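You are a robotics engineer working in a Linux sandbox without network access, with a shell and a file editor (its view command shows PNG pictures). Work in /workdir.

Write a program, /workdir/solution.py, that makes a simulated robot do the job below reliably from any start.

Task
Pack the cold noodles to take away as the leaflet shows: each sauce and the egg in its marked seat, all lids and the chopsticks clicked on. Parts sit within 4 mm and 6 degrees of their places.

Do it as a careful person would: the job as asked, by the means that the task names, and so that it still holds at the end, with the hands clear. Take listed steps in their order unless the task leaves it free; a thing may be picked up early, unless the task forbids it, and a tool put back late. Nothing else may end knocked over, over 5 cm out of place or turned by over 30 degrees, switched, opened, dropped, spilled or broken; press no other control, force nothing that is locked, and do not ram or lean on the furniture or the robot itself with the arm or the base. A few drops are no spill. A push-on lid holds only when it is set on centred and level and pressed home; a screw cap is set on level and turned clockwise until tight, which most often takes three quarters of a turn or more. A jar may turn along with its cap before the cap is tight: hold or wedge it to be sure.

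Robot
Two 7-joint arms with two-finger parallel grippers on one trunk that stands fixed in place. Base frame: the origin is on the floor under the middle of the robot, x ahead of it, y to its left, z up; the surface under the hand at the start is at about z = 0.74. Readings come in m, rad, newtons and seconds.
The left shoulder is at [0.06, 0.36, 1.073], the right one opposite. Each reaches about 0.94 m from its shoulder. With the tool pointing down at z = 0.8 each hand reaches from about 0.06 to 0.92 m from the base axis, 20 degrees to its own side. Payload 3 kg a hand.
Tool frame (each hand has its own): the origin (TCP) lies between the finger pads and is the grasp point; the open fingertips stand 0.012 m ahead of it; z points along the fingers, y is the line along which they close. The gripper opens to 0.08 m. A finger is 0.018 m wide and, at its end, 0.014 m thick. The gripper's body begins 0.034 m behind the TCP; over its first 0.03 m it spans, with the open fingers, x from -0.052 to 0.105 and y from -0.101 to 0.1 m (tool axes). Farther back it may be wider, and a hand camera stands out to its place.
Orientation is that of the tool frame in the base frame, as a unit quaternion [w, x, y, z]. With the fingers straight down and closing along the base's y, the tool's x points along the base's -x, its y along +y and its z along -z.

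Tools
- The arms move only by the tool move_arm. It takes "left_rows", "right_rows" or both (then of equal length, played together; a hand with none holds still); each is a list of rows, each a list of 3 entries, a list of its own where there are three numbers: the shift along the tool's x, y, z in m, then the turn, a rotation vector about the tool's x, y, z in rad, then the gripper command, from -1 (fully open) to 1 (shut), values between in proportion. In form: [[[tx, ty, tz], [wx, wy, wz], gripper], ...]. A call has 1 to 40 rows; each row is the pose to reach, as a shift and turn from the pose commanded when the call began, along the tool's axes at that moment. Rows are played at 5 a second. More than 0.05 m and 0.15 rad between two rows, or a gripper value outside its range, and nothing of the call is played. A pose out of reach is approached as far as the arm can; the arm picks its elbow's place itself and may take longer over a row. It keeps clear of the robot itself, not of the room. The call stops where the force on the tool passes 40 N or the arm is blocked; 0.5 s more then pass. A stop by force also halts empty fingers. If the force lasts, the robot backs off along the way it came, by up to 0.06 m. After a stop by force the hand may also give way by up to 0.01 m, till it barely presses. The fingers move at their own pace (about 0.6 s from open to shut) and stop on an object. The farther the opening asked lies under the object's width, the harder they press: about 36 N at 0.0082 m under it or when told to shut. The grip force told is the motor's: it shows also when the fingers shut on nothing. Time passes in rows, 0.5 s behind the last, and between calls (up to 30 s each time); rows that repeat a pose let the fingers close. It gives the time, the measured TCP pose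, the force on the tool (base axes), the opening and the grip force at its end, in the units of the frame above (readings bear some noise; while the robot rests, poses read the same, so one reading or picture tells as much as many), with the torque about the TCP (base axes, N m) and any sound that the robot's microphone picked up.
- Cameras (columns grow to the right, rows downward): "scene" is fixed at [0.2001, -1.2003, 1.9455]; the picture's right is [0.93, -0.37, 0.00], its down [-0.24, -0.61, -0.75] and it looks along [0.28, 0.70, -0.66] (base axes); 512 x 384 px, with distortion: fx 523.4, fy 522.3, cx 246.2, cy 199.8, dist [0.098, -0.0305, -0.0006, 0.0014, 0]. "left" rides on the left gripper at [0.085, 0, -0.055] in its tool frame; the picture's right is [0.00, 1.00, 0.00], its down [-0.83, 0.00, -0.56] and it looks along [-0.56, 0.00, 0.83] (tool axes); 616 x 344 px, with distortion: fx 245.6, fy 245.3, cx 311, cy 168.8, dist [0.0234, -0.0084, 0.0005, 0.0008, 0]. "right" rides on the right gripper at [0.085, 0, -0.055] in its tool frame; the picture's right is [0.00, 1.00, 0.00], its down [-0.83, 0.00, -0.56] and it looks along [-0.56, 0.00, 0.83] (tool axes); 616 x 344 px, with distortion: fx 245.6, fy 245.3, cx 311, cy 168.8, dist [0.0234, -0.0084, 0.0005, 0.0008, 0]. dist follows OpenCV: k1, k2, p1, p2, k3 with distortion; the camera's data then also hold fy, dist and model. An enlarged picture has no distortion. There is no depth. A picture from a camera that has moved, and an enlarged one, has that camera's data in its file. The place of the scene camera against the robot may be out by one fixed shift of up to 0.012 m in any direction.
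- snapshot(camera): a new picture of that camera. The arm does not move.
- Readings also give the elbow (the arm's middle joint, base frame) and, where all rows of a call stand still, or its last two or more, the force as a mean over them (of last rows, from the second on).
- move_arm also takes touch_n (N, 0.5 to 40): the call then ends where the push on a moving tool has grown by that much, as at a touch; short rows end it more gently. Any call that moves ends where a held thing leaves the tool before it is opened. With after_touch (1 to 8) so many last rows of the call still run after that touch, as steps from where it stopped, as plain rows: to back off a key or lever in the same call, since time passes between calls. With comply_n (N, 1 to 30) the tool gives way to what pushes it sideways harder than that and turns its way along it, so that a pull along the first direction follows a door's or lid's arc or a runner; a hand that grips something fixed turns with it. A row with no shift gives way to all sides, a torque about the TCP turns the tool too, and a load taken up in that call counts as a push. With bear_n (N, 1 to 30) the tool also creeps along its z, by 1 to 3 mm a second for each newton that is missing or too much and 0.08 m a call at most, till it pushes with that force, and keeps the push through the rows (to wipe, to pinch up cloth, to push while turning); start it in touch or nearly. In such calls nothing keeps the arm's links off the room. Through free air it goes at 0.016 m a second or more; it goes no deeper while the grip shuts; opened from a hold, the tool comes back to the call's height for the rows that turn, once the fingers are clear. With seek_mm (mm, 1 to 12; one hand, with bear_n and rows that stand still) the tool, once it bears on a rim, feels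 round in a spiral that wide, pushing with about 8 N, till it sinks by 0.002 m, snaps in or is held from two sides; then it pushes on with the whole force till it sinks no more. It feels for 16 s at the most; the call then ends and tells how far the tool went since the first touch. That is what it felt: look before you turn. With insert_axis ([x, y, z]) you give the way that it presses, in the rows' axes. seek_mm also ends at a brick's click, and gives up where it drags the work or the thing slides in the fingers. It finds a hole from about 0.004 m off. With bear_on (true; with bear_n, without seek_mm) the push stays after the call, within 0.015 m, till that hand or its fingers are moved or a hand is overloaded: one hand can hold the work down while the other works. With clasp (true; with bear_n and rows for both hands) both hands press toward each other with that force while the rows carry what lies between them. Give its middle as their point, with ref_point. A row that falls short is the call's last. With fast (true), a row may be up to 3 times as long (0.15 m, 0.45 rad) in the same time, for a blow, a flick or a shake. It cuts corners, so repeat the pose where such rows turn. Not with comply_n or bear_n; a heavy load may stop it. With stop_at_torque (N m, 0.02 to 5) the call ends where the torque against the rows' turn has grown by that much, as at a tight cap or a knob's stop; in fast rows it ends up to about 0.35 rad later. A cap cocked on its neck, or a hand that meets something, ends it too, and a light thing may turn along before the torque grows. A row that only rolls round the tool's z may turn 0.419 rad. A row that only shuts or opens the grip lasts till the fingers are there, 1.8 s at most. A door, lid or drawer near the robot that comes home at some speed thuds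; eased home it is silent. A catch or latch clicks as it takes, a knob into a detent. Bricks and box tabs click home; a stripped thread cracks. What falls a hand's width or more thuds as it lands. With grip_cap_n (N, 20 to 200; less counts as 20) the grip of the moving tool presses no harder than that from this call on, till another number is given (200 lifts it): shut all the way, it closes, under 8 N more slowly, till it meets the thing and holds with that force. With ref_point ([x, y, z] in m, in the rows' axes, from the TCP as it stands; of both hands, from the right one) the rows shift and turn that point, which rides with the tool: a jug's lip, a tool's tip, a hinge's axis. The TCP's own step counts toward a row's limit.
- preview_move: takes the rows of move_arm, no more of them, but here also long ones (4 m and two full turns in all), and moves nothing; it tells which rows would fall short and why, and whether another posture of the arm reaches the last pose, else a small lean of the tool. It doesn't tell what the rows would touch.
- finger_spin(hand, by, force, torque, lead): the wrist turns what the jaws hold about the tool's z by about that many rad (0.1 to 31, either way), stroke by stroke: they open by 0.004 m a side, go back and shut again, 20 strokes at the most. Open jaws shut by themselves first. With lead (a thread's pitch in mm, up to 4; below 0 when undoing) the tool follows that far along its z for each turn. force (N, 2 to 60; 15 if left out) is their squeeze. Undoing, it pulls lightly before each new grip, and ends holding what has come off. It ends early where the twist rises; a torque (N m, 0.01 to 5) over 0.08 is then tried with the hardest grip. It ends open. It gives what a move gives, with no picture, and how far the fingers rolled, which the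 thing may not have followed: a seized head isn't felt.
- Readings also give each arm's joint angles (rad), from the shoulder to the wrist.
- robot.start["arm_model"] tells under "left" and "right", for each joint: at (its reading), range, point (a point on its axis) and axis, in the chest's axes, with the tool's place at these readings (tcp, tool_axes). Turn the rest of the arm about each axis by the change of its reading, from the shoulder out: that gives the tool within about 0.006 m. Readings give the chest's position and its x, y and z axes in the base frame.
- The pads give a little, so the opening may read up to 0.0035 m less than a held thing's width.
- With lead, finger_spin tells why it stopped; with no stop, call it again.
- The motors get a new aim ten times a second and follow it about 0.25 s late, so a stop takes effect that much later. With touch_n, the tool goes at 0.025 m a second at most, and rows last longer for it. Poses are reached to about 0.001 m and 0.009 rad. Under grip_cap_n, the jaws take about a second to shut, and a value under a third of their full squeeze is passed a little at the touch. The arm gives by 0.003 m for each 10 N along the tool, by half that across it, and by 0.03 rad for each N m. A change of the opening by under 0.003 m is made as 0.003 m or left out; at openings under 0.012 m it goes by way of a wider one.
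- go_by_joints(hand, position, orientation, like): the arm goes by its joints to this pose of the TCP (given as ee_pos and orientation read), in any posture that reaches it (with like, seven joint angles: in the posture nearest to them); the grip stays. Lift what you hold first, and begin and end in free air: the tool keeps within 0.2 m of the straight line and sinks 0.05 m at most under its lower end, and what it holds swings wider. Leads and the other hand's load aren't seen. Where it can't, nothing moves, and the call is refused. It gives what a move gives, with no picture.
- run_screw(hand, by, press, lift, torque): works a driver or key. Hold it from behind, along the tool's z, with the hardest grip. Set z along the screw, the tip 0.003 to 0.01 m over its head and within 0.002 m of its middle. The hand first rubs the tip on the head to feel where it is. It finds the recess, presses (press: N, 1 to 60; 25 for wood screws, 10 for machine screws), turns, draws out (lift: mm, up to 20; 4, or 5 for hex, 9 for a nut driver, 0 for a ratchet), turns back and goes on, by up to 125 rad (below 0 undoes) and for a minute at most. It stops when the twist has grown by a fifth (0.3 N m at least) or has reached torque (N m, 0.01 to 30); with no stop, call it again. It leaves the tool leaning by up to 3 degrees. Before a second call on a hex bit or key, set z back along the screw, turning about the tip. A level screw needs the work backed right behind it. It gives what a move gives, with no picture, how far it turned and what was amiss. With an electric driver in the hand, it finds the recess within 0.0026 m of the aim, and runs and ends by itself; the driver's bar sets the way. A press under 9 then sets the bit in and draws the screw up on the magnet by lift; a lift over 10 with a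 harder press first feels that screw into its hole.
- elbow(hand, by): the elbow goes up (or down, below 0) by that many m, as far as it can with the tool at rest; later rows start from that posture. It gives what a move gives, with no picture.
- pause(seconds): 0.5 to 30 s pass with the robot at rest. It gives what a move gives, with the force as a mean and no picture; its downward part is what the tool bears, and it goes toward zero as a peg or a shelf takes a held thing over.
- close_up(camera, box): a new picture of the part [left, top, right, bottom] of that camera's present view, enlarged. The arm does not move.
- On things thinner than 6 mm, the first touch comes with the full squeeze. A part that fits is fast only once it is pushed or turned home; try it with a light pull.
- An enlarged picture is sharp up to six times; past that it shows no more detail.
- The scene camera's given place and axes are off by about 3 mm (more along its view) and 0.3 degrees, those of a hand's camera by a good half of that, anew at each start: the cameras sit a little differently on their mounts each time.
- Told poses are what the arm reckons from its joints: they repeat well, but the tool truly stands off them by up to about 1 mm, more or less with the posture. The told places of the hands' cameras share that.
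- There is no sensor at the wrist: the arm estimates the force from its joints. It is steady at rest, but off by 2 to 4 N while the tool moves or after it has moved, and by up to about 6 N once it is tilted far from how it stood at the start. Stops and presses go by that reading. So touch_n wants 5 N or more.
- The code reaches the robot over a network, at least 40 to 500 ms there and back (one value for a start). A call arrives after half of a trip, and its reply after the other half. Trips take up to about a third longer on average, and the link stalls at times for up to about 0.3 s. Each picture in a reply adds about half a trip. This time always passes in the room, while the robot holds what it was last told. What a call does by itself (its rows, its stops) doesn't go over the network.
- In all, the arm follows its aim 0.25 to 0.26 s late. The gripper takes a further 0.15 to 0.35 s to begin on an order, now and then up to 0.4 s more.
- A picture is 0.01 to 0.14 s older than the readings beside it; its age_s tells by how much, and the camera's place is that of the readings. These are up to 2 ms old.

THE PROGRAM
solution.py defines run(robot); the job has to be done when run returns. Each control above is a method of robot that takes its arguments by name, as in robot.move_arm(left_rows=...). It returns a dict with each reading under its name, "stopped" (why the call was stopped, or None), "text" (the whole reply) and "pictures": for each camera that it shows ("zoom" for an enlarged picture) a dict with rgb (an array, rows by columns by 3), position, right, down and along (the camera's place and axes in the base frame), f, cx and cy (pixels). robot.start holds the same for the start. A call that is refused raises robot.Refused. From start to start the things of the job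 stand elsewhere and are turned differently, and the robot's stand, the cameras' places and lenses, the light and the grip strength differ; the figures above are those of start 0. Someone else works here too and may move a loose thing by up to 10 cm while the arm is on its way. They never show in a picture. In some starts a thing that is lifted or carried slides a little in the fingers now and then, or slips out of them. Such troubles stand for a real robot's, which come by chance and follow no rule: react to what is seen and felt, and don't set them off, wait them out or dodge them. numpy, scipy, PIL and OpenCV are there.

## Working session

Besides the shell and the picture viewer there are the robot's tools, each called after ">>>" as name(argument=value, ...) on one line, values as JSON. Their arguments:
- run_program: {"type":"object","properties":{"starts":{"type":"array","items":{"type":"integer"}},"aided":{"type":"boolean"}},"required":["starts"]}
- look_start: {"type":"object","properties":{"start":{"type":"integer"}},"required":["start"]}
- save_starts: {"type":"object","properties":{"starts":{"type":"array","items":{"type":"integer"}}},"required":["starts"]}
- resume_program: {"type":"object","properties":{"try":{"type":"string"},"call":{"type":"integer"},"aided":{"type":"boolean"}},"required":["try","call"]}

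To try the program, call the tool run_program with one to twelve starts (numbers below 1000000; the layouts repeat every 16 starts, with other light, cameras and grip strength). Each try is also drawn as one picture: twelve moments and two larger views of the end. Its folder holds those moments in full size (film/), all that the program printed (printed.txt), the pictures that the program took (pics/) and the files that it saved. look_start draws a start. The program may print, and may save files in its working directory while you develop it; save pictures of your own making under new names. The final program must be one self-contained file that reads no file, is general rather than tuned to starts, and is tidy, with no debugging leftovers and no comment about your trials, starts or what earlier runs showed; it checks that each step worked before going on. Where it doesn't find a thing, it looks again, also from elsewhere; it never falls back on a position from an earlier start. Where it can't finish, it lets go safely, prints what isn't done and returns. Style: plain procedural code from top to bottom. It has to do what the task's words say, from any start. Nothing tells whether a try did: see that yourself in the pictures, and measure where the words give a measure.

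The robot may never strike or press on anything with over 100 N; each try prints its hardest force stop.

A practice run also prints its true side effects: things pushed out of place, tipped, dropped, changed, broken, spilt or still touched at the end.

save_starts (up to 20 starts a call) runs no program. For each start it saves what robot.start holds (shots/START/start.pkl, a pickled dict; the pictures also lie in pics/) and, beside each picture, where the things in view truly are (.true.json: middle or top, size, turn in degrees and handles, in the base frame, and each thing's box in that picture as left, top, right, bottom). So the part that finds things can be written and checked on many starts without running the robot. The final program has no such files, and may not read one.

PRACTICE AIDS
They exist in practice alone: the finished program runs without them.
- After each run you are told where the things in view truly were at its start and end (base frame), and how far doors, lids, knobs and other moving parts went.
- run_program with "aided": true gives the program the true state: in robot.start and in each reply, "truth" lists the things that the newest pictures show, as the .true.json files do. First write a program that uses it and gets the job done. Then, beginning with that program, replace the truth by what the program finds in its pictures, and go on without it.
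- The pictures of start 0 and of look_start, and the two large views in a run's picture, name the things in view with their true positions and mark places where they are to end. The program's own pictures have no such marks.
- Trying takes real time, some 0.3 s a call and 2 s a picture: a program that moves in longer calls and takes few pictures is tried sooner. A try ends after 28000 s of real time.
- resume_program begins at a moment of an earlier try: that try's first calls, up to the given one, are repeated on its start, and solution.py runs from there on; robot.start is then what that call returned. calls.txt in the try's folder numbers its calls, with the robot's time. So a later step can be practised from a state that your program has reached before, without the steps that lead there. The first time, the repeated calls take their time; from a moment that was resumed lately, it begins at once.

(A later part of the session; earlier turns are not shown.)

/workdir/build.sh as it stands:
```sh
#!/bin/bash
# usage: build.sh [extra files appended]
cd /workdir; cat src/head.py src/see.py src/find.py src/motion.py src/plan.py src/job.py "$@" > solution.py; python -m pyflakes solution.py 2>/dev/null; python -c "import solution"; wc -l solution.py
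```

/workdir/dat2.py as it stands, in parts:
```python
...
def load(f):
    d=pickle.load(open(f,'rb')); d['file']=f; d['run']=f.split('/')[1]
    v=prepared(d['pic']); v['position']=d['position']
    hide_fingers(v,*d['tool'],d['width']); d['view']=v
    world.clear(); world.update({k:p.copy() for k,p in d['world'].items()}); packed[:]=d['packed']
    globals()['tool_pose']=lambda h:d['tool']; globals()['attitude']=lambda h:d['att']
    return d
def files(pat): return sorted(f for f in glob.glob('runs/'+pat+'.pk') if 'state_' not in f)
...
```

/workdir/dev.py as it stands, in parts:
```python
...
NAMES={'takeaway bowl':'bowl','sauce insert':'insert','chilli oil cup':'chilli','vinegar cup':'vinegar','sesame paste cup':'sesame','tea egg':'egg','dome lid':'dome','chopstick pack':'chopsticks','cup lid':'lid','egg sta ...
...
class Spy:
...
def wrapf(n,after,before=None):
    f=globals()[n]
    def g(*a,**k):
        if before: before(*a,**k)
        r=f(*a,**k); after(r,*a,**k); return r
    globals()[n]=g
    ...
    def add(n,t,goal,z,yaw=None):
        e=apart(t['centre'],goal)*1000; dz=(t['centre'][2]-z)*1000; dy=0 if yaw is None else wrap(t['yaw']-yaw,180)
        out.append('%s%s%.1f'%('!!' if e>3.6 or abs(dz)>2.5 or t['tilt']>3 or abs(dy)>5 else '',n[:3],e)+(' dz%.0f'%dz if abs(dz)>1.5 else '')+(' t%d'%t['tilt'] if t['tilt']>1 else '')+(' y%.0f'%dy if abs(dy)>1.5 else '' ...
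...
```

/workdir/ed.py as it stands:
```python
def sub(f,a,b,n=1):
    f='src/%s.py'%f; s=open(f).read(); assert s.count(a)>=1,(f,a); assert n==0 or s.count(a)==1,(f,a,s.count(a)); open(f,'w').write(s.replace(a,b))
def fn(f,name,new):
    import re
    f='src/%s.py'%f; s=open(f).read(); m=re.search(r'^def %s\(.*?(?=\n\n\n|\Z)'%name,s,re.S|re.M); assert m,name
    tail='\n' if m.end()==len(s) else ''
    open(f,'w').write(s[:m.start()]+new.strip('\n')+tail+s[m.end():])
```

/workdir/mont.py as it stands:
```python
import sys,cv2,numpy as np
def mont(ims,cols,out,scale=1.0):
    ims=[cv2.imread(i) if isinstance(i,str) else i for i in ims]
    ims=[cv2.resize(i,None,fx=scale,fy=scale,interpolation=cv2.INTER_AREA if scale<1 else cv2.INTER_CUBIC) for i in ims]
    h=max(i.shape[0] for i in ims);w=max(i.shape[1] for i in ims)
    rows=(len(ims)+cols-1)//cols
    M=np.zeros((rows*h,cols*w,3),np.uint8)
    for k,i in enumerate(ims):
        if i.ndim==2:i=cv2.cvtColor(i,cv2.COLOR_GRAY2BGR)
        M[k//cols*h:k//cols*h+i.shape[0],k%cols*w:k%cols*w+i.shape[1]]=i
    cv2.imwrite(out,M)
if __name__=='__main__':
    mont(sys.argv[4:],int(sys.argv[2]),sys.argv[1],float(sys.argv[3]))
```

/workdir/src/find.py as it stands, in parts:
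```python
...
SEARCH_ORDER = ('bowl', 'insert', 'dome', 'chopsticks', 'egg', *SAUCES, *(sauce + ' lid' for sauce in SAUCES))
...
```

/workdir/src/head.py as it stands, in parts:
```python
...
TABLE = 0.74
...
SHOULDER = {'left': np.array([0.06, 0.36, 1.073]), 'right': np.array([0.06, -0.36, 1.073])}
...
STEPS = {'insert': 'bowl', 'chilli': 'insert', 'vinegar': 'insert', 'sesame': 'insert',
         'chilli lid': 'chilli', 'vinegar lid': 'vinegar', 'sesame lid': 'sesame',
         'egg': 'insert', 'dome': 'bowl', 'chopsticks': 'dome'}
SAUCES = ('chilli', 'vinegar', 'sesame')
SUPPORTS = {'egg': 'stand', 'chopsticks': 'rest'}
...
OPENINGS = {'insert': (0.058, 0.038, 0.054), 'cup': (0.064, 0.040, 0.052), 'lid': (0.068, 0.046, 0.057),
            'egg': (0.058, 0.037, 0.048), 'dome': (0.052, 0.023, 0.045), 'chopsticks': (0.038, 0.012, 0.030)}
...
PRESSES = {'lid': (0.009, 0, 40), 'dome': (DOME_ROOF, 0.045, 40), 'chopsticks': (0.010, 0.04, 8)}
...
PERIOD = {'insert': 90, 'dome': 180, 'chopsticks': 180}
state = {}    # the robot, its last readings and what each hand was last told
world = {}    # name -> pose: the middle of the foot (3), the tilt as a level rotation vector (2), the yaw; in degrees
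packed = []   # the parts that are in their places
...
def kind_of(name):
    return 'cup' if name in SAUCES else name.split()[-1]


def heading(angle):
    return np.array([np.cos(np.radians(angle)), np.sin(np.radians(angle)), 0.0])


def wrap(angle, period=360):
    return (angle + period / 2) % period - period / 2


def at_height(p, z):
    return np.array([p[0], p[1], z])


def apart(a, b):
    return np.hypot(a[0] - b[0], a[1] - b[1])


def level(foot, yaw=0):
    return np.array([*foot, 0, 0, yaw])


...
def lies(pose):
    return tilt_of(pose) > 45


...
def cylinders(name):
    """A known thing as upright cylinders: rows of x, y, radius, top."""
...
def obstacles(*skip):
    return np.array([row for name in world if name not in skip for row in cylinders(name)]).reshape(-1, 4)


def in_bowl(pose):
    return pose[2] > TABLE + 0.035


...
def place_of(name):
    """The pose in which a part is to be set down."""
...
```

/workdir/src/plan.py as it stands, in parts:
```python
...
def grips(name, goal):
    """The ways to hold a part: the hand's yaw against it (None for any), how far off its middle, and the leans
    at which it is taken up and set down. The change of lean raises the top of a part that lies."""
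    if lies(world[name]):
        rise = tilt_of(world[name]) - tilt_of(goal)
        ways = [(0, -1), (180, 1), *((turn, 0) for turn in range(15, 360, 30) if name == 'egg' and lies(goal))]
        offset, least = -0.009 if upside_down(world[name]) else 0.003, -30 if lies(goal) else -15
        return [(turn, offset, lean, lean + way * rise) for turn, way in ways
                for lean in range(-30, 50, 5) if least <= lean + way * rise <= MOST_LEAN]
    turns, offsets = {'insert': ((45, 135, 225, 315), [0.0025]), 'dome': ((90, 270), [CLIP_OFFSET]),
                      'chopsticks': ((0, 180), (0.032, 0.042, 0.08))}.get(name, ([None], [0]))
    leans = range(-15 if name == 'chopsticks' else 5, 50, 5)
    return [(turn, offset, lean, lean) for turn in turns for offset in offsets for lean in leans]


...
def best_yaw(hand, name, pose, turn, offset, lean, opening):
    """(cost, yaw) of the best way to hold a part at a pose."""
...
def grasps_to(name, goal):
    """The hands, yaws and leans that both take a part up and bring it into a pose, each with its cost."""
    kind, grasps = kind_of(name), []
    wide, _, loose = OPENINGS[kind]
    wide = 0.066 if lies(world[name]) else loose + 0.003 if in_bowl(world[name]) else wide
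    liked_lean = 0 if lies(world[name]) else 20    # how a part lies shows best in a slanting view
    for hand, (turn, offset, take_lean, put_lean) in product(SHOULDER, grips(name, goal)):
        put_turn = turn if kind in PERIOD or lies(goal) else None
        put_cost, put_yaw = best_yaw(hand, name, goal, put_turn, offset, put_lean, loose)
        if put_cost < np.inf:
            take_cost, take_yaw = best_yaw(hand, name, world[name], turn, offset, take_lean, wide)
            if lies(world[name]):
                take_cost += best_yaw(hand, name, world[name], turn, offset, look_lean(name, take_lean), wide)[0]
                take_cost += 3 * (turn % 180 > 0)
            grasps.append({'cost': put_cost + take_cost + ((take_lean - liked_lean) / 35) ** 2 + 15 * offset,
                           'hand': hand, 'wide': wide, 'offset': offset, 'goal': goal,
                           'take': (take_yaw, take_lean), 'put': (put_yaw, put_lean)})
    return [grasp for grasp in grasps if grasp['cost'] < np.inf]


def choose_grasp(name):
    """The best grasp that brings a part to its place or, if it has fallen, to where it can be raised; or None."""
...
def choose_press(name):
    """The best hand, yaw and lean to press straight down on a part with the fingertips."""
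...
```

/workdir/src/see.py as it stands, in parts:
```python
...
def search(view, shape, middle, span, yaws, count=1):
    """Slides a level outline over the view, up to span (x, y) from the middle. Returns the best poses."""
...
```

```bash
cd /workdir; cat > ts.py <<'E'

# emulated slips in the cross move
_rng=np.random.default_rng(); S={'armed':None,'done':set()}
def _picked(r,n,*a):
    if r and n not in S['done'] and not lies(world[n]) and _rng.random()<0.45: S['armed']=[n,0,_rng.uniform(0.1,1.0)]
    S['done'].add(n)
wrapf('pick_up',_picked)
_getattr=Spy.__getattr__
def _ga(s,n):
    g=_getattr(s,n)
    if n!='move_arm': return g
    def h(**k):
        A=S['armed']
        if A and state['held']:
            key=[x for x in k if x.endswith('_rows')][0]; rows=k[key]; A[1]+=1
            if A[1]==2:
                cut=int(A[2]*min(len(rows)-1,17)); w=state['reading'][state['hand']+'_grip_width']+0.007
                k[key]=[r if i<cut else [r[0],r[1],float(1-w/0.04)] for i,r in enumerate(rows[:cut+4])]
                r=dict(g(**k)); r['stopped']='test'; S['armed']=None
                s.r.pause(seconds=2)
                T=[t for c in ('scene','left','right') for t in s.r.snapshot(camera=c)['truth'] if NAMES.get(t['name'])==A[0].split()[-1]]
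                p=r[state['hand']+'_ee_pos']; T.sort(key=lambda t:apart(t['centre'],p))
                note('DROP %s %s'%(A[0],T and '%s t%d b%.0f'%(np.round(T[0]['centre'],2),T[0]['tilt'],1000*apart(T[0]['centre'],world['bowl'])))); return r
        return g(**k)
    return h
Spy.__getattr__=_ga
_note=note
def note(s):
    if s.startswith(('DROP','CRASH','nograsp','reach')): _note(s)
    else: print('NOTE',s)
E
./build.sh dev.py ts.py
```

```text
1214 solution.py
```

>>> run_program(starts=[174,175,176,177,178,179,180,181,182,183,184,185], aided=true)

```text
start 174: the program ran to its end; ended at 456 s after 209 calls; force stops 0; side effects: none; picture: runs/050_start174/film.png
truly, at the start (base frame, m): takeaway bowl middle [0.742, 0.052, 0.771], turned -76.0 degrees; sauce insert middle [0.659, 0.252, 0.748], turned -94.0 degrees; chilli oil cup middle [0.7, -0.179, 0.755], turned -90.0 degrees; vinegar cup middle [0.846, -0.251, 0.755], turned -99.0 degrees; sesame paste cup middle [0.688, -0.103, 0.755], turned -81.0 degrees; tea egg middle [0.804, -0.098, 0.771], turned -62.0 degrees; cup lid middle [0.603, -0.094, 0.744], turned -91.0 degrees; cup lid middle [0.623, -0.181, 0.744], turned -83.0 degrees; cup lid middle [0.637, -0.275, 0.744], turned -106.0 degrees; dome lid middle [0.839, 0.275, 0.775], turned -84.0 degrees; chopstick pack middle [0.596, 0.052, 0.757], turned -85.0 degrees; chopstick rest middle [0.596, 0.047, 0.746], turned -85.0 degrees; egg stand middle [0.804, -0.098, 0.747], turned -62.0 degrees
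truly, at the end (base frame, m): takeaway bowl middle [0.742, 0.052, 0.771], turned -76.0 degrees; sauce insert middle [0.743, 0.053, 0.8], turned -90.0 degrees; chilli oil cup middle [0.773, 0.084, 0.811], turned -28.0 degrees; vinegar cup middle [0.772, 0.023, 0.811], turned 22.0 degrees; sesame paste cup middle [0.714, 0.082, 0.811], turned -117.0 degrees; tea egg middle [0.804, -0.098, 0.771], turned -62.0 degrees; cup lid middle [0.701, 0.009, 0.81], turned -104.0 degrees; cup lid middle [0.773, 0.084, 0.824], turned -66.0 degrees; cup lid middle [0.772, 0.023, 0.824], turned 88.0 degrees; dome lid middle [0.839, 0.275, 0.775], turned -84.0 degrees; chopstick pack middle [0.596, 0.052, 0.757], turned -85.0 degrees
packed 6 t=455 cpu=64 | ins1.4 chi1.3 vin0.8 ses1.0 lid0.0 lid0.0 !!lid59.0 !!egg151.5 dz-52 !!dom243.2 dz-57 y6 !!cho329.8 dz-102 | DROP insert [0.67 0.21 0.75] t0 b178; DROP chilli lid [0.7  0.01 0.81] t14 b59

start 175: the program ran to its end; ended at 112 s after 39 calls; force stops 0; side effects: none; picture: runs/050_start175/film.png
truly, at the start (base frame, m): takeaway bowl middle [0.774, 0.056, 0.771], turned -93.0 degrees; sauce insert middle [0.626, 0.255, 0.748], turned -95.0 degrees; chilli oil cup middle [0.709, -0.19, 0.755], turned -81.0 degrees; vinegar cup middle [0.799, -0.257, 0.755], turned -83.0 degrees; sesame paste cup middle [0.733, -0.089, 0.755], turned -108.0 degrees; tea egg middle [0.819, -0.147, 0.771], turned -56.0 degrees; cup lid middle [0.641, -0.086, 0.744], turned -88.0 degrees; cup lid middle [0.624, -0.166, 0.744], turned -96.0 degrees; cup lid middle [0.701, -0.269, 0.744], turned -88.0 degrees; dome lid middle [0.827, 0.279, 0.775], turned -89.0 degrees; chopstick pack middle [0.636, 0.055, 0.757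], turned -100.0 degrees; chopstick rest middle [0.635, 0.05, 0.746], turned -100.0 degrees; egg stand middle [0.819, -0.147, 0.747], turned -56.0 degrees
truly, at the end (base frame, m): takeaway bowl middle [0.774, 0.056, 0.771], turned -93.0 degrees; sauce insert middle [0.596, 0.107, 0.762], turned -93.0 degrees; chilli oil cup middle [0.709, -0.19, 0.755], turned -81.0 degrees; vinegar cup middle [0.799, -0.257, 0.755], turned -83.0 degrees; sesame paste cup middle [0.733, -0.089, 0.755], turned -108.0 degrees; tea egg middle [0.819, -0.147, 0.771], turned -56.0 degrees; cup lid middle [0.641, -0.086, 0.744], turned -88.0 degrees; cup lid middle [0.624, -0.166, 0.744], turned -96.0 degrees; cup lid middle [0.701, -0.269, 0.744], turned -88.0 degrees; dome lid middle [0.827, 0.279, 0.775], turned -89.0 degrees; chopstick pack middle [0.636, 0.055, 0.757], turned -100.0 degrees
packed 0 t=112 cpu=56 | !!ins185.2 dz-38 t12 !!chi335.2 dz-56 !!vin375.9 dz-56 !!ses280.9 dz-56 !!lid79.4 dz-81 !!lid98.7 dz-81 !!lid92.0 dz-81 !!egg340.1 dz-52 !!dom229.2 dz-57 y4 !!cho294.4 dz-102 y-11 | DROP insert [0.6  0.11 0.76] t12 b188

start 176: the program ran to its end; ended at 183 s after 58 calls; force stops 0; side effects: none; picture: runs/050_start176/film.png
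truly, at the start (base frame, m): takeaway bowl middle [0.752, 0.051, 0.771], turned -103.0 degrees; sauce insert middle [0.695, 0.259, 0.748], turned -88.0 degrees; chilli oil cup middle [0.787, -0.208, 0.755], turned -102.0 degrees; vinegar cup middle [0.694, -0.293, 0.755], turned -62.0 degrees; sesame paste cup middle [0.729, -0.102, 0.755], turned -100.0 degrees; tea egg middle [0.804, -0.086, 0.771], turned -90.0 degrees; cup lid middle [0.595, -0.081, 0.744], turned -89.0 degrees; cup lid middle [0.59, -0.163, 0.744], turned -81.0 degrees; cup lid middle [0.611, -0.277, 0.744], turned -118.0 degrees; dome lid middle [0.872, 0.302, 0.775], turned -85.0 degrees; chopstick pack middle [0.593, 0.057, 0.757], turned -105.0 degrees; chopstick rest middle [0.592, 0.052, 0.746], turned -105.0 degrees
truly, at the end (base frame, m): takeaway bowl middle [0.752, 0.051, 0.771], turned -103.0 degrees; sauce insert middle [0.752, 0.05, 0.8], turned -90.0 degrees; chilli oil cup middle [0.735, 0.046, 0.823], turned -16.0 degrees; vinegar cup middle [0.694, -0.293, 0.755], turned -62.0 degrees; sesame paste cup middle [0.729, -0.102, 0.755], turned -100.0 degrees; tea egg middle [0.804, -0.086, 0.771], turned -90.0 degrees; cup lid middle [0.595, -0.081, 0.744], turned -89.0 degrees; cup lid middle [0.59, -0.163, 0.744], turned -81.0 degrees; cup lid middle [0.611, -0.277, 0.744], turned -118.0 degrees; dome lid middle [0.872, 0.302, 0.775], turned -85.0 degrees; chopstick pack middle [0.593, 0.057, 0.757], turned -105.0 degrees
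packed 1 t=183 cpu=99 | ins1.0 !!chi57.6 dz12 !!vin325.3 dz-56 !!ses181.8 dz-56 !!lid189.0 dz-81 !!lid84.5 dz-81 !!lid135.6 dz-81 !!egg134.1 dz-52 !!dom278.2 dz-57 y5 !!cho371.3 dz-102 y-20 | DROP chilli [0.74 0.05 0.82] t0 b18

start 177: the program ran to its end; ended at 119 s after 41 calls; force stops 0; side effects: none; picture: runs/050_start177/film.png
truly, at the start (base frame, m): takeaway bowl middle [0.76, 0.061, 0.771], turned -107.0 degrees; sauce insert middle [0.643, 0.253, 0.748], turned -93.0 degrees; chilli oil cup middle [0.774, -0.184, 0.755], turned -73.0 degrees; vinegar cup middle [0.769, -0.27, 0.755], turned -105.0 degrees; sesame paste cup middle [0.727, -0.083, 0.755], turned -84.0 degrees; tea egg middle [0.813, -0.099, 0.771], turned -75.0 degrees; cup lid middle [0.58, -0.092, 0.744], turned -100.0 degrees; cup lid middle [0.604, -0.172, 0.744], turned -88.0 degrees; cup lid middle [0.688, -0.263, 0.744], turned -66.0 degrees; dome lid middle [0.835, 0.276, 0.775], turned -79.0 degrees; chopstick pack middle [0.585, 0.065, 0.757], turned -81.0 degrees; chopstick rest middle [0.585, 0.06, 0.746], turned -81.0 degrees
truly, at the end (base frame, m): takeaway bowl middle [0.76, 0.061, 0.771], turned -107.0 degrees; sauce insert middle [0.696, 0.048, 0.81], turned -90.0 degrees; chilli oil cup middle [0.774, -0.184, 0.755], turned -73.0 degrees; vinegar cup middle [0.769, -0.27, 0.755], turned -105.0 degrees; sesame paste cup middle [0.727, -0.083, 0.755], turned -84.0 degrees; tea egg middle [0.813, -0.099, 0.771], turned -75.0 degrees; cup lid middle [0.58, -0.092, 0.744], turned -100.0 degrees; cup lid middle [0.604, -0.172, 0.744], turned -88.0 degrees; cup lid middle [0.688, -0.263, 0.744], turned -66.0 degrees; dome lid middle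 [0.835, 0.276, 0.775], turned -79.0 degrees; chopstick pack middle [0.585, 0.065, 0.757], turned -81.0 degrees
packed 0 t=118 cpu=60 | !!ins65.3 dz10 !!chi266.1 dz-56 !!vin291.5 dz-56 !!ses171.8 dz-56 !!lid116.8 dz-81 !!lid81.3 dz-81 !!lid147.3 dz-81 !!egg187.8 dz-52 !!dom227.7 dz-57 y11 !!cho327.1 dz-102 y-2 | DROP insert [0.7  0.05 0.81] t0 b66

start 178: the program ran to its end; ended at 753 s after 229 calls; force stops 0; side effects: none; picture: runs/050_start178/film.png
truly, at the start (base frame, m): takeaway bowl middle [0.789, 0.053, 0.771], turned -101.0 degrees; sauce insert middle [0.636, 0.282, 0.748], turned -100.0 degrees; chilli oil cup middle [0.691, -0.18, 0.755], turned -66.0 degrees; vinegar cup middle [0.714, -0.281, 0.755], turned -103.0 degrees; sesame paste cup middle [0.745, -0.089, 0.755], turned -82.0 degrees; tea egg middle [0.813, -0.168, 0.771], turned -75.0 degrees; cup lid middle [0.63, -0.098, 0.744], turned -83.0 degrees; cup lid middle [0.577, -0.174, 0.744], turned -80.0 degrees; cup lid middle [0.633, -0.307, 0.744], turned -129.0 degrees; dome lid middle [0.834, 0.289, 0.775], turned -97.0 degrees; chopstick pack middle [0.571, 0.063, 0.757], turned -92.0 degrees; chopstick rest middle [0.571, 0.058, 0.746], turned -92.0 degrees
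truly, at the end (base frame, m): takeaway bowl middle [0.789, 0.053, 0.771], turned -101.0 degrees; sauce insert middle [0.789, 0.052, 0.8], turned -90.0 degrees; chilli oil cup middle [0.819, 0.08, 0.811], turned -3.0 degrees; vinegar cup middle [0.819, 0.023, 0.811], turned -22.0 degrees; sesame paste cup middle [0.692, 0.031, 0.761], turned -66.0 degrees; tea egg middle [0.813, -0.168, 0.771], turned -75.0 degrees; cup lid middle [0.63, -0.098, 0.744], turned -83.0 degrees; cup lid middle [0.577, -0.174, 0.744], turned -80.0 degrees; cup lid middle [0.633, -0.307, 0.744], turned -129.0 degrees; dome lid middle [0.834, 0.289, 0.775], turned -97.0 degrees; chopstick pack middle [0.571, 0.063, 0.757], turned -92.0 degrees
packed 3 t=752 cpu=310 | ins1.0 chi1.7 vin0.8 !!ses84.3 dz-50 t81 !!lid259.6 dz-81 !!lid224.4 dz-81 !!lid143.1 dz-81 !!egg197.7 dz-52 !!dom240.3 dz-57 y-7 !!cho346.8 dz-102 y5 | DROP vinegar [ 0.72 -0.22  0.76] t0 b282; DROP sesame [0.69 0.03 0.76] t81 b101; nograsp sesame

start 179: the program ran to its end; ended at 142 s after 45 calls; force stops 0; side effects: none; picture: runs/050_start179/film.png
truly, at the start (base frame, m): takeaway bowl middle [0.793, 0.04, 0.771], turned -92.0 degrees; sauce insert middle [0.64, 0.279, 0.748], turned -98.0 degrees; chilli oil cup middle [0.827, -0.165, 0.755], turned -112.0 degrees; vinegar cup middle [0.702, -0.254, 0.755], turned -129.0 degrees; sesame paste cup middle [0.753, -0.135, 0.755], turned -82.0 degrees; tea egg middle [0.909, -0.097, 0.771], turned -91.0 degrees; cup lid middle [0.606, -0.084, 0.744], turned -96.0 degrees; cup lid middle [0.635, -0.175, 0.744], turned -80.0 degrees; cup lid middle [0.591, -0.286, 0.744], turned -75.0 degrees; dome lid middle [0.868, 0.246, 0.775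], turned -120.0 degrees; chopstick pack middle [0.624, 0.056, 0.757], turned -84.0 degrees; chopstick rest middle [0.625, 0.051, 0.746], turned -84.0 degrees
truly, at the end (base frame, m): takeaway bowl middle [0.793, 0.04, 0.771], turned -92.0 degrees; sauce insert middle [0.69, 0.134, 0.779], turned -98.0 degrees; chilli oil cup middle [0.827, -0.165, 0.755], turned -112.0 degrees; vinegar cup middle [0.702, -0.254, 0.755], turned -129.0 degrees; sesame paste cup middle [0.753, -0.135, 0.755], turned -82.0 degrees; tea egg middle [0.909, -0.097, 0.771], turned -91.0 degrees; cup lid middle [0.606, -0.084, 0.744], turned -96.0 degrees; cup lid middle [0.635, -0.175, 0.744], turned -80.0 degrees; cup lid middle [0.591, -0.286, 0.744], turned -75.0 degrees; dome lid middle [0.868, 0.246, 0.775], turned -120.0 degrees; chopstick pack middle [0.627, 0.056, 0.757], turned -77.0 degrees
packed 0 t=141 cpu=66 | !!ins139.4 dz-21 t27 !!chi340.4 dz-56 !!vin354.7 dz-56 !!ses315.2 dz-56 !!lid192.3 dz-81 !!lid103.6 dz-81 !!lid124.6 dz-81 !!egg325.7 dz-52 !!dom219.2 dz-57 y-22 !!cho306.9 dz-102 y43 | DROP insert [0.69 0.13 0.78] t27 b139

start 180: the program ran to its end; ended at 627 s after 255 calls; force stops 0; side effects: none; picture: runs/050_start180/film.png
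truly, at the start (base frame, m): takeaway bowl middle [0.79, 0.034, 0.771], turned -87.0 degrees; sauce insert middle [0.64, 0.261, 0.748], turned -97.0 degrees; chilli oil cup middle [0.686, -0.165, 0.755], turned -103.0 degrees; vinegar cup middle [0.789, -0.262, 0.755], turned -68.0 degrees; sesame paste cup middle [0.731, -0.092, 0.755], turned -81.0 degrees; tea egg middle [0.806, -0.167, 0.771], turned -93.0 degrees; cup lid middle [0.597, -0.082, 0.744], turned -89.0 degrees; cup lid middle [0.606, -0.185, 0.744], turned -86.0 degrees; cup lid middle [0.689, -0.292, 0.744], turned -109.0 degrees; dome lid middle [0.831, 0.317, 0.775], turned -95.0 degrees; chopstick pack middle [0.607, 0.056, 0.757], turned -86.0 degrees; chopstick rest middle [0.608, 0.051, 0.746], turned -86.0 degrees
truly, at the end (base frame, m): takeaway bowl middle [0.79, 0.034, 0.771], turned -87.0 degrees; sauce insert middle [0.792, 0.033, 0.8], turned -90.0 degrees; chilli oil cup middle [0.822, 0.063, 0.811], turned -79.0 degrees; vinegar cup middle [0.821, 0.005, 0.811], turned 77.0 degrees; sesame paste cup middle [0.762, 0.062, 0.811], turned 135.0 degrees; tea egg middle [0.806, -0.167, 0.771], turned -93.0 degrees; cup lid middle [0.768, 0.014, 0.812], turned -94.0 degrees; cup lid middle [0.822, 0.063, 0.824], turned -69.0 degrees; cup lid middle [0.821, 0.005, 0.824], turned -83.0 degrees; dome lid middle [0.831, 0.317, 0.775], turned -95.0 degrees; chopstick pack middle [0.607, 0.056, 0.757], turned -86.0 degrees
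packed 6 t=626 cpu=149 | ins2.2 chi0.4 vin1.8 ses0.8 lid0.0 lid0.0 !!lid48.4 dz-12 !!egg175.8 dz-52 !!dom286.0 dz-57 y-5 !!cho343.9 dz-102 y9 | DROP sesame [0.68 0.05 0.76] t81 b109; DROP chilli lid [0.77 0.01 0.81] t0 b32; DROP vinegar lid [ 0.69 -0.21  0.74] t0 b258

start 181: the program ran to its end; ended at 120 s after 39 calls; force stops 0; side effects: none; picture: runs/050_start181/film.png
truly, at the start (base frame, m): takeaway bowl middle [0.742, 0.063, 0.771], turned -112.0 degrees; sauce insert middle [0.644, 0.274, 0.748], turned -93.0 degrees; chilli oil cup middle [0.69, -0.185, 0.755], turned -88.0 degrees; vinegar cup middle [0.738, -0.295, 0.755], turned -102.0 degrees; sesame paste cup middle [0.712, -0.099, 0.755], turned -94.0 degrees; tea egg middle [0.794, -0.091, 0.771], turned -74.0 degrees; cup lid middle [0.575, -0.09, 0.744], turned -94.0 degrees; cup lid middle [0.598, -0.183, 0.744], turned -97.0 degrees; cup lid middle [0.611, -0.272, 0.744], turned -58.0 degrees; dome lid middle [0.831, 0.269, 0.775], turned -91.0 degrees; chopstick pack middle [0.601, 0.055, 0.757], turned -90.0 degrees; chopstick rest middle [0.601, 0.05, 0.746], turned -90.0 degrees; egg stand middle [0.794, -0.091, 0.747], turned -74.0 degrees
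truly, at the end (base frame, m): takeaway bowl middle [0.719, 0.145, 0.771], turned -108.0 degrees; sauce insert middle [0.663, 0.117, 0.81], turned -86.0 degrees; chilli oil cup middle [0.69, -0.185, 0.755], turned -88.0 degrees; vinegar cup middle [0.738, -0.295, 0.755], turned -102.0 degrees; sesame paste cup middle [0.712, -0.099, 0.755], turned -94.0 degrees; tea egg middle [0.794, -0.091, 0.771], turned -74.0 degrees; cup lid middle [0.575, -0.09, 0.744], turned -94.0 degrees; cup lid middle [0.598, -0.183, 0.744], turned -97.0 degrees; cup lid middle [0.611, -0.272, 0.744], turned -58.0 degrees; dome lid middle [0.831, 0.269, 0.775], turned -91.0 degrees; chopstick pack middle [0.601, 0.055, 0.757], turned -90.0 degrees
packed 0 t=119 cpu=54 | !!ins62.6 dz10 !!chi333.7 dz-56 !!vin386.9 dz-56 !!ses256.6 dz-56 !!lid92.0 dz-81 !!lid129.1 dz-81 !!lid137.3 dz-81 !!egg237.1 dz-52 !!dom167.1 dz-57 y-5 !!cho314.2 dz-102 | DROP insert [0.66 0.12 0.81] t0 b95

start 182: the program ran to its end; ended at 533 s after 308 calls; force stops 0; side effects: none; picture: runs/050_start182/film.png
truly, at the start (base frame, m): takeaway bowl middle [0.732, 0.04, 0.771], turned -91.0 degrees; sauce insert middle [0.644, 0.275, 0.748], turned -81.0 degrees; chilli oil cup middle [0.719, -0.167, 0.755], turned -114.0 degrees; vinegar cup middle [0.816, -0.282, 0.755], turned -80.0 degrees; sesame paste cup middle [0.73, -0.084, 0.755], turned -100.0 degrees; tea egg middle [0.863, -0.125, 0.771], turned -86.0 degrees; cup lid middle [0.578, -0.083, 0.744], turned -100.0 degrees; cup lid middle [0.587, -0.177, 0.744], turned -78.0 degrees; cup lid middle [0.647, -0.307, 0.744], turned -83.0 degrees; dome lid middle [0.829, 0.271, 0.775], turned -85.0 degrees; chopstick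 pack middle [0.603, 0.065, 0.757], turned -90.0 degrees; chopstick rest middle [0.603, 0.06, 0.746], turned -90.0 degrees
truly, at the end (base frame, m): takeaway bowl middle [0.732, 0.04, 0.771], turned -91.0 degrees; sauce insert middle [0.731, 0.04, 0.8], turned -91.0 degrees; chilli oil cup middle [0.761, 0.07, 0.811], turned -75.0 degrees; vinegar cup middle [0.761, 0.011, 0.811], turned -62.0 degrees; sesame paste cup middle [0.702, 0.069, 0.811], turned 162.0 degrees; tea egg middle [0.702, 0.01, 0.823], turned -55.0 degrees; cup lid middle [0.761, 0.07, 0.824], turned -100.0 degrees; cup lid middle [0.702, 0.069, 0.824], turned -30.0 degrees; cup lid middle [0.761, 0.011, 0.824], turned -8.0 degrees; dome lid middle [0.732, 0.04, 0.831], turned -91.0 degrees; chopstick pack middle [0.732, 0.039, 0.859], turned -91.0 degrees
packed 10 t=532 cpu=47 | ins1.0 chi0.9 vin1.5 ses1.2 lid0.0 lid0.0 lid0.0 egg1.5 dom0.0 cho1.0 | DROP vinegar [ 0.73 -0.24  0.76] t0 b278; DROP sesame [ 0.74 -0.07  0.76] t0 b113; DROP chilli lid [ 0.7  -0.07  0.74] t0 b118; DROP dome [0.79 0.2  0.78] t0 b174

start 183: the program ran to its end; ended at 234 s after 68 calls; force stops 0; side effects: none; picture: runs/050_start183/film.png
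truly, at the start (base frame, m): takeaway bowl middle [0.786, 0.043, 0.771], turned -90.0 degrees; sauce insert middle [0.637, 0.284, 0.748], turned -93.0 degrees; chilli oil cup middle [0.774, -0.163, 0.755], turned -59.0 degrees; vinegar cup middle [0.819, -0.299, 0.755], turned -60.0 degrees; sesame paste cup middle [0.719, -0.086, 0.755], turned -95.0 degrees; tea egg middle [0.863, -0.132, 0.771], turned -70.0 degrees; cup lid middle [0.584, -0.088, 0.744], turned -86.0 degrees; cup lid middle [0.575, -0.17, 0.744], turned -93.0 degrees; cup lid middle [0.683, -0.251, 0.744], turned -76.0 degrees; dome lid middle [0.826, 0.248, 0.775], turned -93.0 degrees; chopstick pack middle [0.597, 0.056, 0.757], turned -81.0 degrees; chopstick rest middle [0.598, 0.051, 0.746], turned -81.0 degrees
truly, at the end (base frame, m): takeaway bowl middle [0.786, 0.043, 0.771], turned -90.0 degrees; sauce insert middle [0.786, 0.043, 0.8], turned -90.0 degrees; chilli oil cup middle [0.769, 0.033, 0.823], turned 23.0 degrees; vinegar cup middle [0.819, -0.299, 0.755], turned -60.0 degrees; sesame paste cup middle [0.719, -0.086, 0.755], turned -95.0 degrees; tea egg middle [0.863, -0.132, 0.771], turned -70.0 degrees; cup lid middle [0.584, -0.088, 0.744], turned -86.0 degrees; cup lid middle [0.575, -0.17, 0.744], turned -93.0 degrees; cup lid middle [0.683, -0.251, 0.744], turned -76.0 degrees; dome lid middle [0.826, 0.248, 0.775], turned -93.0 degrees; chopstick pack middle [0.597, 0.056, 0.757], turned -81.0 degrees
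packed 1 t=233 cpu=107 | ins0.0 !!chi61.3 dz12 !!vin312.3 dz-56 !!ses163.0 dz-56 !!lid221.1 dz-81 !!lid144.2 dz-81 !!lid135.0 dz-81 !!egg180.3 dz-52 !!dom208.9 dz-57 y-3 !!cho298.8 dz-102 y12 | DROP chilli [0.77 0.03 0.82] t0 b21

start 184: the program ran to its end; ended at 116 s after 39 calls; force stops 0; side effects: none; picture: runs/050_start184/film.png
truly, at the start (base frame, m): takeaway bowl middle [0.761, 0.045, 0.771], turned -101.0 degrees; sauce insert middle [0.659, 0.268, 0.748], turned -67.0 degrees; chilli oil cup middle [0.726, -0.16, 0.755], turned -98.0 degrees; vinegar cup middle [0.782, -0.236, 0.755], turned -61.0 degrees; sesame paste cup middle [0.739, -0.091, 0.755], turned -89.0 degrees; tea egg middle [0.815, -0.126, 0.771], turned -88.0 degrees; cup lid middle [0.588, -0.089, 0.744], turned -95.0 degrees; cup lid middle [0.642, -0.18, 0.744], turned -73.0 degrees; cup lid middle [0.633, -0.279, 0.744], turned -86.0 degrees; dome lid middle [0.864, 0.294, 0.775], turned -77.0 degrees; chopstick pack middle [0.594, 0.059, 0.757], turned -99.0 degrees; chopstick rest middle [0.593, 0.055, 0.746], turned -99.0 degrees; egg stand middle [0.815, -0.126, 0.747], turned -88.0 degrees
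truly, at the end (base frame, m): takeaway bowl middle [0.761, 0.045, 0.771], turned -101.0 degrees; sauce insert middle [0.666, 0.09, 0.794], turned -90.0 degrees; chilli oil cup middle [0.726, -0.16, 0.755], turned -98.0 degrees; vinegar cup middle [0.782, -0.236, 0.755], turned -61.0 degrees; sesame paste cup middle [0.739, -0.091, 0.755], turned -89.0 degrees; tea egg middle [0.815, -0.126, 0.771], turned -88.0 degrees; cup lid middle [0.588, -0.089, 0.744], turned -95.0 degrees; cup lid middle [0.642, -0.18, 0.744], turned -73.0 degrees; cup lid middle [0.633, -0.279, 0.744], turned -86.0 degrees; dome lid middle [0.864, 0.294, 0.775], turned -77.0 degrees; chopstick pack middle [0.591, 0.06, 0.757], turned -97.0 degrees
packed 0 t=115 cpu=58 | !!ins105.1 dz-6 t30 !!chi281.3 dz-56 !!vin308.6 dz-56 !!ses234.4 dz-56 !!lid86.3 dz-81 !!lid150.8 dz-81 !!lid131.6 dz-81 !!egg258.1 dz-52 !!dom269.5 dz-57 y13 !!cho359.6 dz-102 y-20 | DROP insert [0.67 0.09 0.79] t30 b104

start 185: the program ran to its end; ended at 202 s after 68 calls; force stops 0; side effects: none; picture: runs/050_start185/film.png
truly, at the start (base frame, m): takeaway bowl middle [0.775, 0.078, 0.771], turned -85.0 degrees; sauce insert middle [0.641, 0.285, 0.748], turned -77.0 degrees; chilli oil cup middle [0.775, -0.178, 0.755], turned -103.0 degrees; vinegar cup middle [0.76, -0.256, 0.755], turned -77.0 degrees; sesame paste cup middle [0.694, -0.076, 0.755], turned -102.0 degrees; tea egg middle [0.801, -0.087, 0.771], turned -104.0 degrees; cup lid middle [0.607, -0.088, 0.744], turned -70.0 degrees; cup lid middle [0.599, -0.165, 0.744], turned -84.0 degrees; cup lid middle [0.68, -0.321, 0.744], turned -77.0 degrees; dome lid middle [0.841, 0.3, 0.775], turned -87.0 degrees; chopstick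 pack middle [0.605, 0.066, 0.757], turned -99.0 degrees; chopstick rest middle [0.604, 0.061, 0.746], turned -99.0 degrees
truly, at the end (base frame, m): takeaway bowl middle [0.775, 0.078, 0.771], turned -85.0 degrees; sauce insert middle [0.707, 0.211, 0.748], turned -87.0 degrees; chilli oil cup middle [0.775, -0.178, 0.755], turned -103.0 degrees; vinegar cup middle [0.76, -0.256, 0.755], turned -77.0 degrees; sesame paste cup middle [0.694, -0.076, 0.755], turned -102.0 degrees; tea egg middle [0.801, -0.087, 0.771], turned -104.0 degrees; cup lid middle [0.607, -0.088, 0.744], turned -70.0 degrees; cup lid middle [0.599, -0.165, 0.744], turned -84.0 degrees; cup lid middle [0.68, -0.321, 0.744], turned -77.0 degrees; dome lid middle [0.841, 0.3, 0.775], turned -87.0 degrees; chopstick pack middle [0.605, 0.066, 0.757], turned -99.0 degrees
packed 0 t=201 cpu=117 | !!ins149.4 dz-52 !!chi422.1 dz-56 !!vin439.4 dz-56 !!ses315.6 dz-56 !!lid171.7 dz-81 !!lid103.1 dz-81 !!lid87.8 dz-81 !!egg293.4 dz-52 !!dom231.6 dz-57 !!cho332.3 dz-102 y-12 | DROP insert [0.71 0.21 0.75] t0 b150; nograsp insert; nograsp insert; nograsp insert; nograsp insert; nograsp insert; nograsp insert; nograsp insert; nograsp insert
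```

```bash
cd /workdir; cat > k87.py <<'E'
from dat2 import *
import re
RAD={'bowl':.076,'insert':.072,'chilli':.0235,'vinegar':.0235,'sesame':.0235,'lid':.0262,'egg':.03,'dome':.08}
def lay(s):
    import json
    T={}
    for c in ['scene','left','right']:
        for t in json.load(open(f'shots/{s%16}/pics/000_{c}.true.json'))['things']: T[(t['name'],tuple(t['centre']))]=t
    return [t for t in T.values() if NAMES.get(t['name']) not in (None,'stand','rest')]
out=[]
for run in sorted(glob.glob('runs/0[345]*_start*')):
    fs=files(run[5:]+'/0*')
    if not fs or not fs[0].endswith('001_survey.pk') or 'restored' in open(run+'/log.txt').read(): continue
    L=lay(int(run.split('start')[1])); touched=set(); done=False
    for f in fs:
        d=pickle.load(open(f,'rb'))
        if d['held']: touched.add(d['held'].split()[-1])
        for t in d['truth']:
            n=NAMES.get(t['name'])
            if n in (None,'stand','rest') or n in touched or (n=='bowl' and 0): continue
            o=min((u for u in L if u['name']==t['name']),key=lambda u:apart(u['centre'],t['centre']))
            dist=apart(o['centre'],t['centre'])
            if dist>0.012 and t['centre'][2]<o['centre'][2]+0.003 and d['tag']!='set_down' or n=='bowl' and dist>0.012:
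                log=open(run+'/log.txt').read()
                if n!='bowl' and re.search(r'pick_up .*%s True'%n,log.split(' look %d '%int(os.path.basename(f)[:3]))[0]): continue
                gaps=[(apart(u['centre'],t['centre'])-RAD[NAMES[u['name']]]-RAD.get(n,0),NAMES[u['name']]) for u in d['truth'] if u is not t and NAMES.get(u['name']) in RAD and u['centre'][2]<0.79]
                out.append('%s %s@%s/%s d%.0f y%d gap%s'%(run[-3:],n,d['name'],d['tag'][:4],dist*1000,wrap(t['yaw']-o['yaw']),gaps and '%.0f %s'%(min(gaps)[0]*1000,min(gaps)[1]))); done=True; break
        if done: break
print(len(out)); print('\n'.join(out))
E
python k87.py
```

```text
42
t38 vinegar@vinegar/pick d58 y-8 gap72 lid
t40 lid@chilli lid/pick d55 y-1 gap49 lid
t47 insert@insert/pick d59 y1 gap22 dome
t49 chilli@chilli/pick d59 y1 gap25 sesame
t55 insert@insert/pick d41 y0 gap23 dome
t61 insert@insert/pick d46 y1 gap47 dome
t64 egg@sesame/surv d70 y-180 gap85 bowl
t69 egg@sesame/surv d71 y-161 gap89 bowl
t70 egg@sesame/surv d69 y146 gap79 bowl
t72 egg@sesame/surv d64 y179 gap134 bowl
t73 egg@sesame/surv d66 y109 gap114 lid
t74 egg@sesame/surv d63 y-68 gap63 lid
t80 egg@sesame/surv d81 y49 gap81 bowl
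t82 egg@sesame/surv d64 y104 gap115 bowl
t84 lid@vinegar/pick d79 y1 gap105 vinegar
t85 egg@sesame/surv d75 y-105 gap111 lid
t86 vinegar@chilli/surv d170 y-99 gap213 lid
t88 egg@sesame/surv d59 y87 gap133 bowl
102 egg@sesame/surv d69 y-121 gap167 bowl
103 chilli@insert/surv d73 y-12 gap17 lid
106 insert@insert/go_o d59 y-1 gap63 dome
107 egg@sesame/surv d89 y83 gap108 lid
108 insert@insert/pick d85 y2 gap59 dome
101 egg@sesame/surv d76 y-156 gap127 bowl
103 egg@sesame/surv d80 y167 gap79 lid
105 egg@sesame/surv d68 y-87 gap124 bowl
107 vinegar@chilli/surv d44 y116 gap82 egg
108 egg@sesame/surv d71 y123 gap54 lid
109 sesame@vinegar/surv d72 y-3 gap31 bowl
110 egg@sesame/surv d56 y-33 gap45 bowl
119 insert@insert/go_o d59 y1 gap46 dome
146 sesame@sesame/go_o d57 y2 gap26 bowl
147 insert@insert/go_o d47 y0 gap43 dome
156 insert@insert/go_o d53 y1 gap83 dome
161 dome@dome/pick d84 y2 gap33 bowl
162 insert@insert/pick d86 y0 gap57 dome
164 vinegar@vinegar/go_o d54 y-1 gap60 lid
167 sesame@sesame/go_o d84 y3 gap24 bowl
174 vinegar@vinegar/go_o d58 y12 gap66 egg
181 bowl@insert/surv d85 y4 gap11 dome
183 chilli@chilli/go_o d61 y-3 gap18 sesame
185 insert@insert/go_o d47 y-1 gap30 dome
```

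```bash
cd /workdir; cat > k88.py <<'E'
from dat2 import *
import time,collections
rng=np.random.default_rng(int(sys.argv[1])); N=collections.Counter(); B=collections.defaultdict(list)
runs={}
for r in sorted(glob.glob('runs/04[0256]_start*')):
    if len(glob.glob(r+'/state_*.pk'))==10: runs[int(r.split('start')[1])%16]=r
def displace(n,group):
    o=obstacles(*group,*([SUPPORTS[n]] if n in SUPPORTS else []))
    for _ in range(200):
        dlt=level(rng.uniform(.04,.1)*heading(rng.uniform(0,360)),rng.normal(0,3)); old=dict(world)
        for g in group: world[g]=world[g]+(dlt if g==n else dlt*[1,1,1,1,1,0])
        c=np.array(cylinders(n))
        if (np.hypot(c[:,None,0]-o[:,0],c[:,None,1]-o[:,1])-c[:,None,2]-o[:,2]).min()>0.015 and c[:,0].min()-c[0,2]>0.54 and c[:,0].max()+c[0,2]<0.97: return True
        world.update(old)
    return False
for lay,r in sorted(runs.items()):
    for sf in sorted(glob.glob(r+'/state_*.pk')):
        for what in ('part','part','bowl'):
            s=pickle.load(open(sf,'rb')); world.clear(); world.update(s['world']); packed[:]=s['packed']; n=list(STEPS)[len(packed)]
            if what=='bowl' and n!='insert': continue
            if not (displace(n,[n]) if what=='part' else displace('bowl',['bowl',*packed])): continue
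            k=kind_of(n) if what=='part' else 'bowl'; N[k]+=1
            if what=='part':
                g=choose_grasp(n)
                if g is None: B[k].append((lay,*world[n][[0,1,5]].round(2).tolist()))
            else:
                for n in STEPS:
                    g=choose_grasp(n)
                    if g is None: B[k].append((lay,n,*world['bowl'][:2].round(2).tolist())); break
                    world[n]=place_of(n); packed.append(n)
print(len(runs))
for k in N: print(k,N[k],len(B[k]),B[k][:12])
E
(python k88.py 1 > o1.txt &  python k88.py 2 > o2.txt; wait); cat o1.txt o2.txt
```

```text
16
insert 32 0 []
bowl 16 5 [(0, 'chilli', 0.8, 0.1), (3, 'egg', 0.78, -0.01), (5, 'vinegar', 0.83, 0.08), (9, 'chilli', 0.83, 0.08), (13, 'vinegar', 0.87, 0.03)]
cup 96 0 []
lid 96 0 []
egg 32 1 [(7, 0.92, -0.06, -4.99)]
dome 32 0 []
chopsticks 32 0 []
16
insert 32 0 []
bowl 16 1 [(3, 'chilli', 0.85, 0.03)]
cup 96 0 []
lid 96 0 []
egg 32 2 [(3, 0.93, -0.05, 4.05), (3, 0.91, -0.03, 0.55)]
dome 32 0 []
chopsticks 32 0 []
```

```bash
cd /workdir; cat > k89.py <<'E'
from dat2 import *
import time,collections
rng=np.random.default_rng(int(sys.argv[1])); B=[]
runs={}
for r in sorted(glob.glob('runs/04[0256]_start*')):
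    if len(glob.glob(r+'/state_*.pk'))==10: runs[int(r.split('start')[1])%16]=pickle.load(open(sorted(glob.glob(r+'/state_*.pk'))[0],'rb'))['world']
W=list(runs.values())
def sample_():
    while True:
        world.clear(); packed.clear(); lids=iter(range(3))
        for n in SEARCH_ORDER:
            for _ in range(30):
                w=W[rng.integers(len(W))]
                src=w[n] if 'lid' not in n else sorted((w[s+' lid'] for s in SAUCES),key=lambda p:p[1])[SAUCES.index(n.split()[0])]
                world[n]=src+level([*rng.normal(0,.008,2),0],rng.normal(0,6)*(n in PERIOD)); o=obstacles(n); c=np.array(cylinders(n))
                if not len(o) or (np.hypot(c[:,None,0]-o[:,0],c[:,None,1]-o[:,1])-c[:,None,2]-o[:,2]).min()>0.02: break
            else: break
        else: break
    for n,s in SUPPORTS.items(): world[s]=level(at_height(world[n],TABLE),world[n][5])
t0=time.time(); k=0; C=[]
while time.time()-t0<float(sys.argv[2]):
    sample_(); k+=1; W0=dict(world); worst=0
    for n in STEPS:
        for _ in range(2):
            g=choose_grasp(n)
            if g is None or in_bowl(g['goal']): break
            world[n]=g['goal']; C.append((n,'relay'))
        if g is None or not in_bowl(g['goal']):
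            take=[round(min(best_yaw(h,n,world[n],t,o,l,OPENINGS[kind_of(n)][0])[0] for t,o,l,_ in grips(n,place_of(n))),1) for h in SHOULDER]
            print(n,world[n][[0,1,5]].round(3),'bowl',world['bowl'][:2].round(3),'take',take); B.append(W0); break
        world[n]=place_of(n)
        if kind_of(n) in PRESSES:
            state['hand']=g['hand']; globals()['attitude']=lambda h:np.array([0,0])
            try: choose_press(n)
            except Trouble as e: print(e); break
        packed.append(n)
print(k,len(B),C); pickle.dump(B,open('bad%s.pk'%sys.argv[1],'wb'))
E
(python k89.py 1 400 > o1.txt &  python k89.py 2 400 > o2.txt; wait); cat o1.txt o2.txt
```

```text
Traceback (most recent call last):
  File "/workdir/k89.py", line 34, in <module>
    try: choose_press(n)
         ~~~~~~~~~~~~^^^
  File "<string>", line 836, in choose_press
  File "<string>", line 837, in <genexpr>
  File "<string>", line 587, in attitude
  File "<string>", line 581, in tool_pose
KeyError: 'reading'
Traceback (most recent call last):
  File "/workdir/k89.py", line 34, in <module>
    try: choose_press(n)
         ~~~~~~~~~~~~^^^
  File "<string>", line 836, in choose_press
  File "<string>", line 837, in <genexpr>
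  File "<string>", line 587, in attitude
  File "<string>", line 581, in tool_pose
KeyError: 'reading'
```

```bash
cd /workdir; sed -i "s/globals()\['attitude'\]/choose_press.__globals__['attitude']/" k89.py; (python k89.py 1 400 > o1.txt &  python k89.py 2 400 > o2.txt; wait); cat o1.txt o2.txt
```

```text
egg [ 0.917 -0.094  0.   ] bowl [0.796 0.049] take [inf, inf]
egg [ 0.92  -0.101  0.   ] bowl [0.797 0.05 ] take [inf, inf]
67 2 []
egg [ 0.917 -0.098  0.   ] bowl [0.764 0.026] take [inf, inf]
egg [ 0.917 -0.093  0.   ] bowl [0.793 0.041] take [inf, inf]
egg [ 0.91  -0.086  0.   ] bowl [0.777 0.045] take [inf, inf]
69 3 []
```

```bash
cd /workdir; python - <<'E'
from ed import *
sub('plan','''    leans = range(-15 if name == 'chopsticks' else 5, 50, 5)
    return [(turn, offset, lean, lean) for turn in turns for offset in offsets for lean in leans]''','''    return [(turn, offset, lean, lean) for turn in turns for offset in offsets for lean in range(-15, 50, 5)]''')
sub('plan','''                take_cost += 3 * (turn % 180 > 0)
''','''                take_cost += 3 * (turn % 180 > 0)
            elif take_lean < 5 and name != 'chopsticks':    # a low camera sees less well
                take_cost += 3
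''')
E
cat > k90.py <<'E'
from dat2 import *
for W in pickle.load(open('bad1.pk','rb'))+pickle.load(open('bad2.pk','rb')):
    world.clear(); world.update(W); packed.clear()
    for n in STEPS:
        if n=='egg': break
        world[n]=place_of(n); packed.append(n)
    g=choose_grasp('egg'); print(g and (g['hand'],round(g['cost'],2),g['take'],g['put']))
    for x in (0.93,0.94,0.95):
        world['egg'][0]=world['stand'][0]=x; g=choose_grasp('egg'); print('   ',x,g and (g['hand'],round(g['cost'],2),g['take'],g['put']))
E
python k90.py | sed 's/np.int64//g'
```

```text
None
    0.93 None
    0.94 None
    0.95 None
None
    0.93 None
    0.94 None
    0.95 None
None
    0.93 None
    0.94 None
    0.95 None
None
    0.93 None
    0.94 None
    0.95 None
None
    0.93 None
    0.94 None
    0.95 None
```

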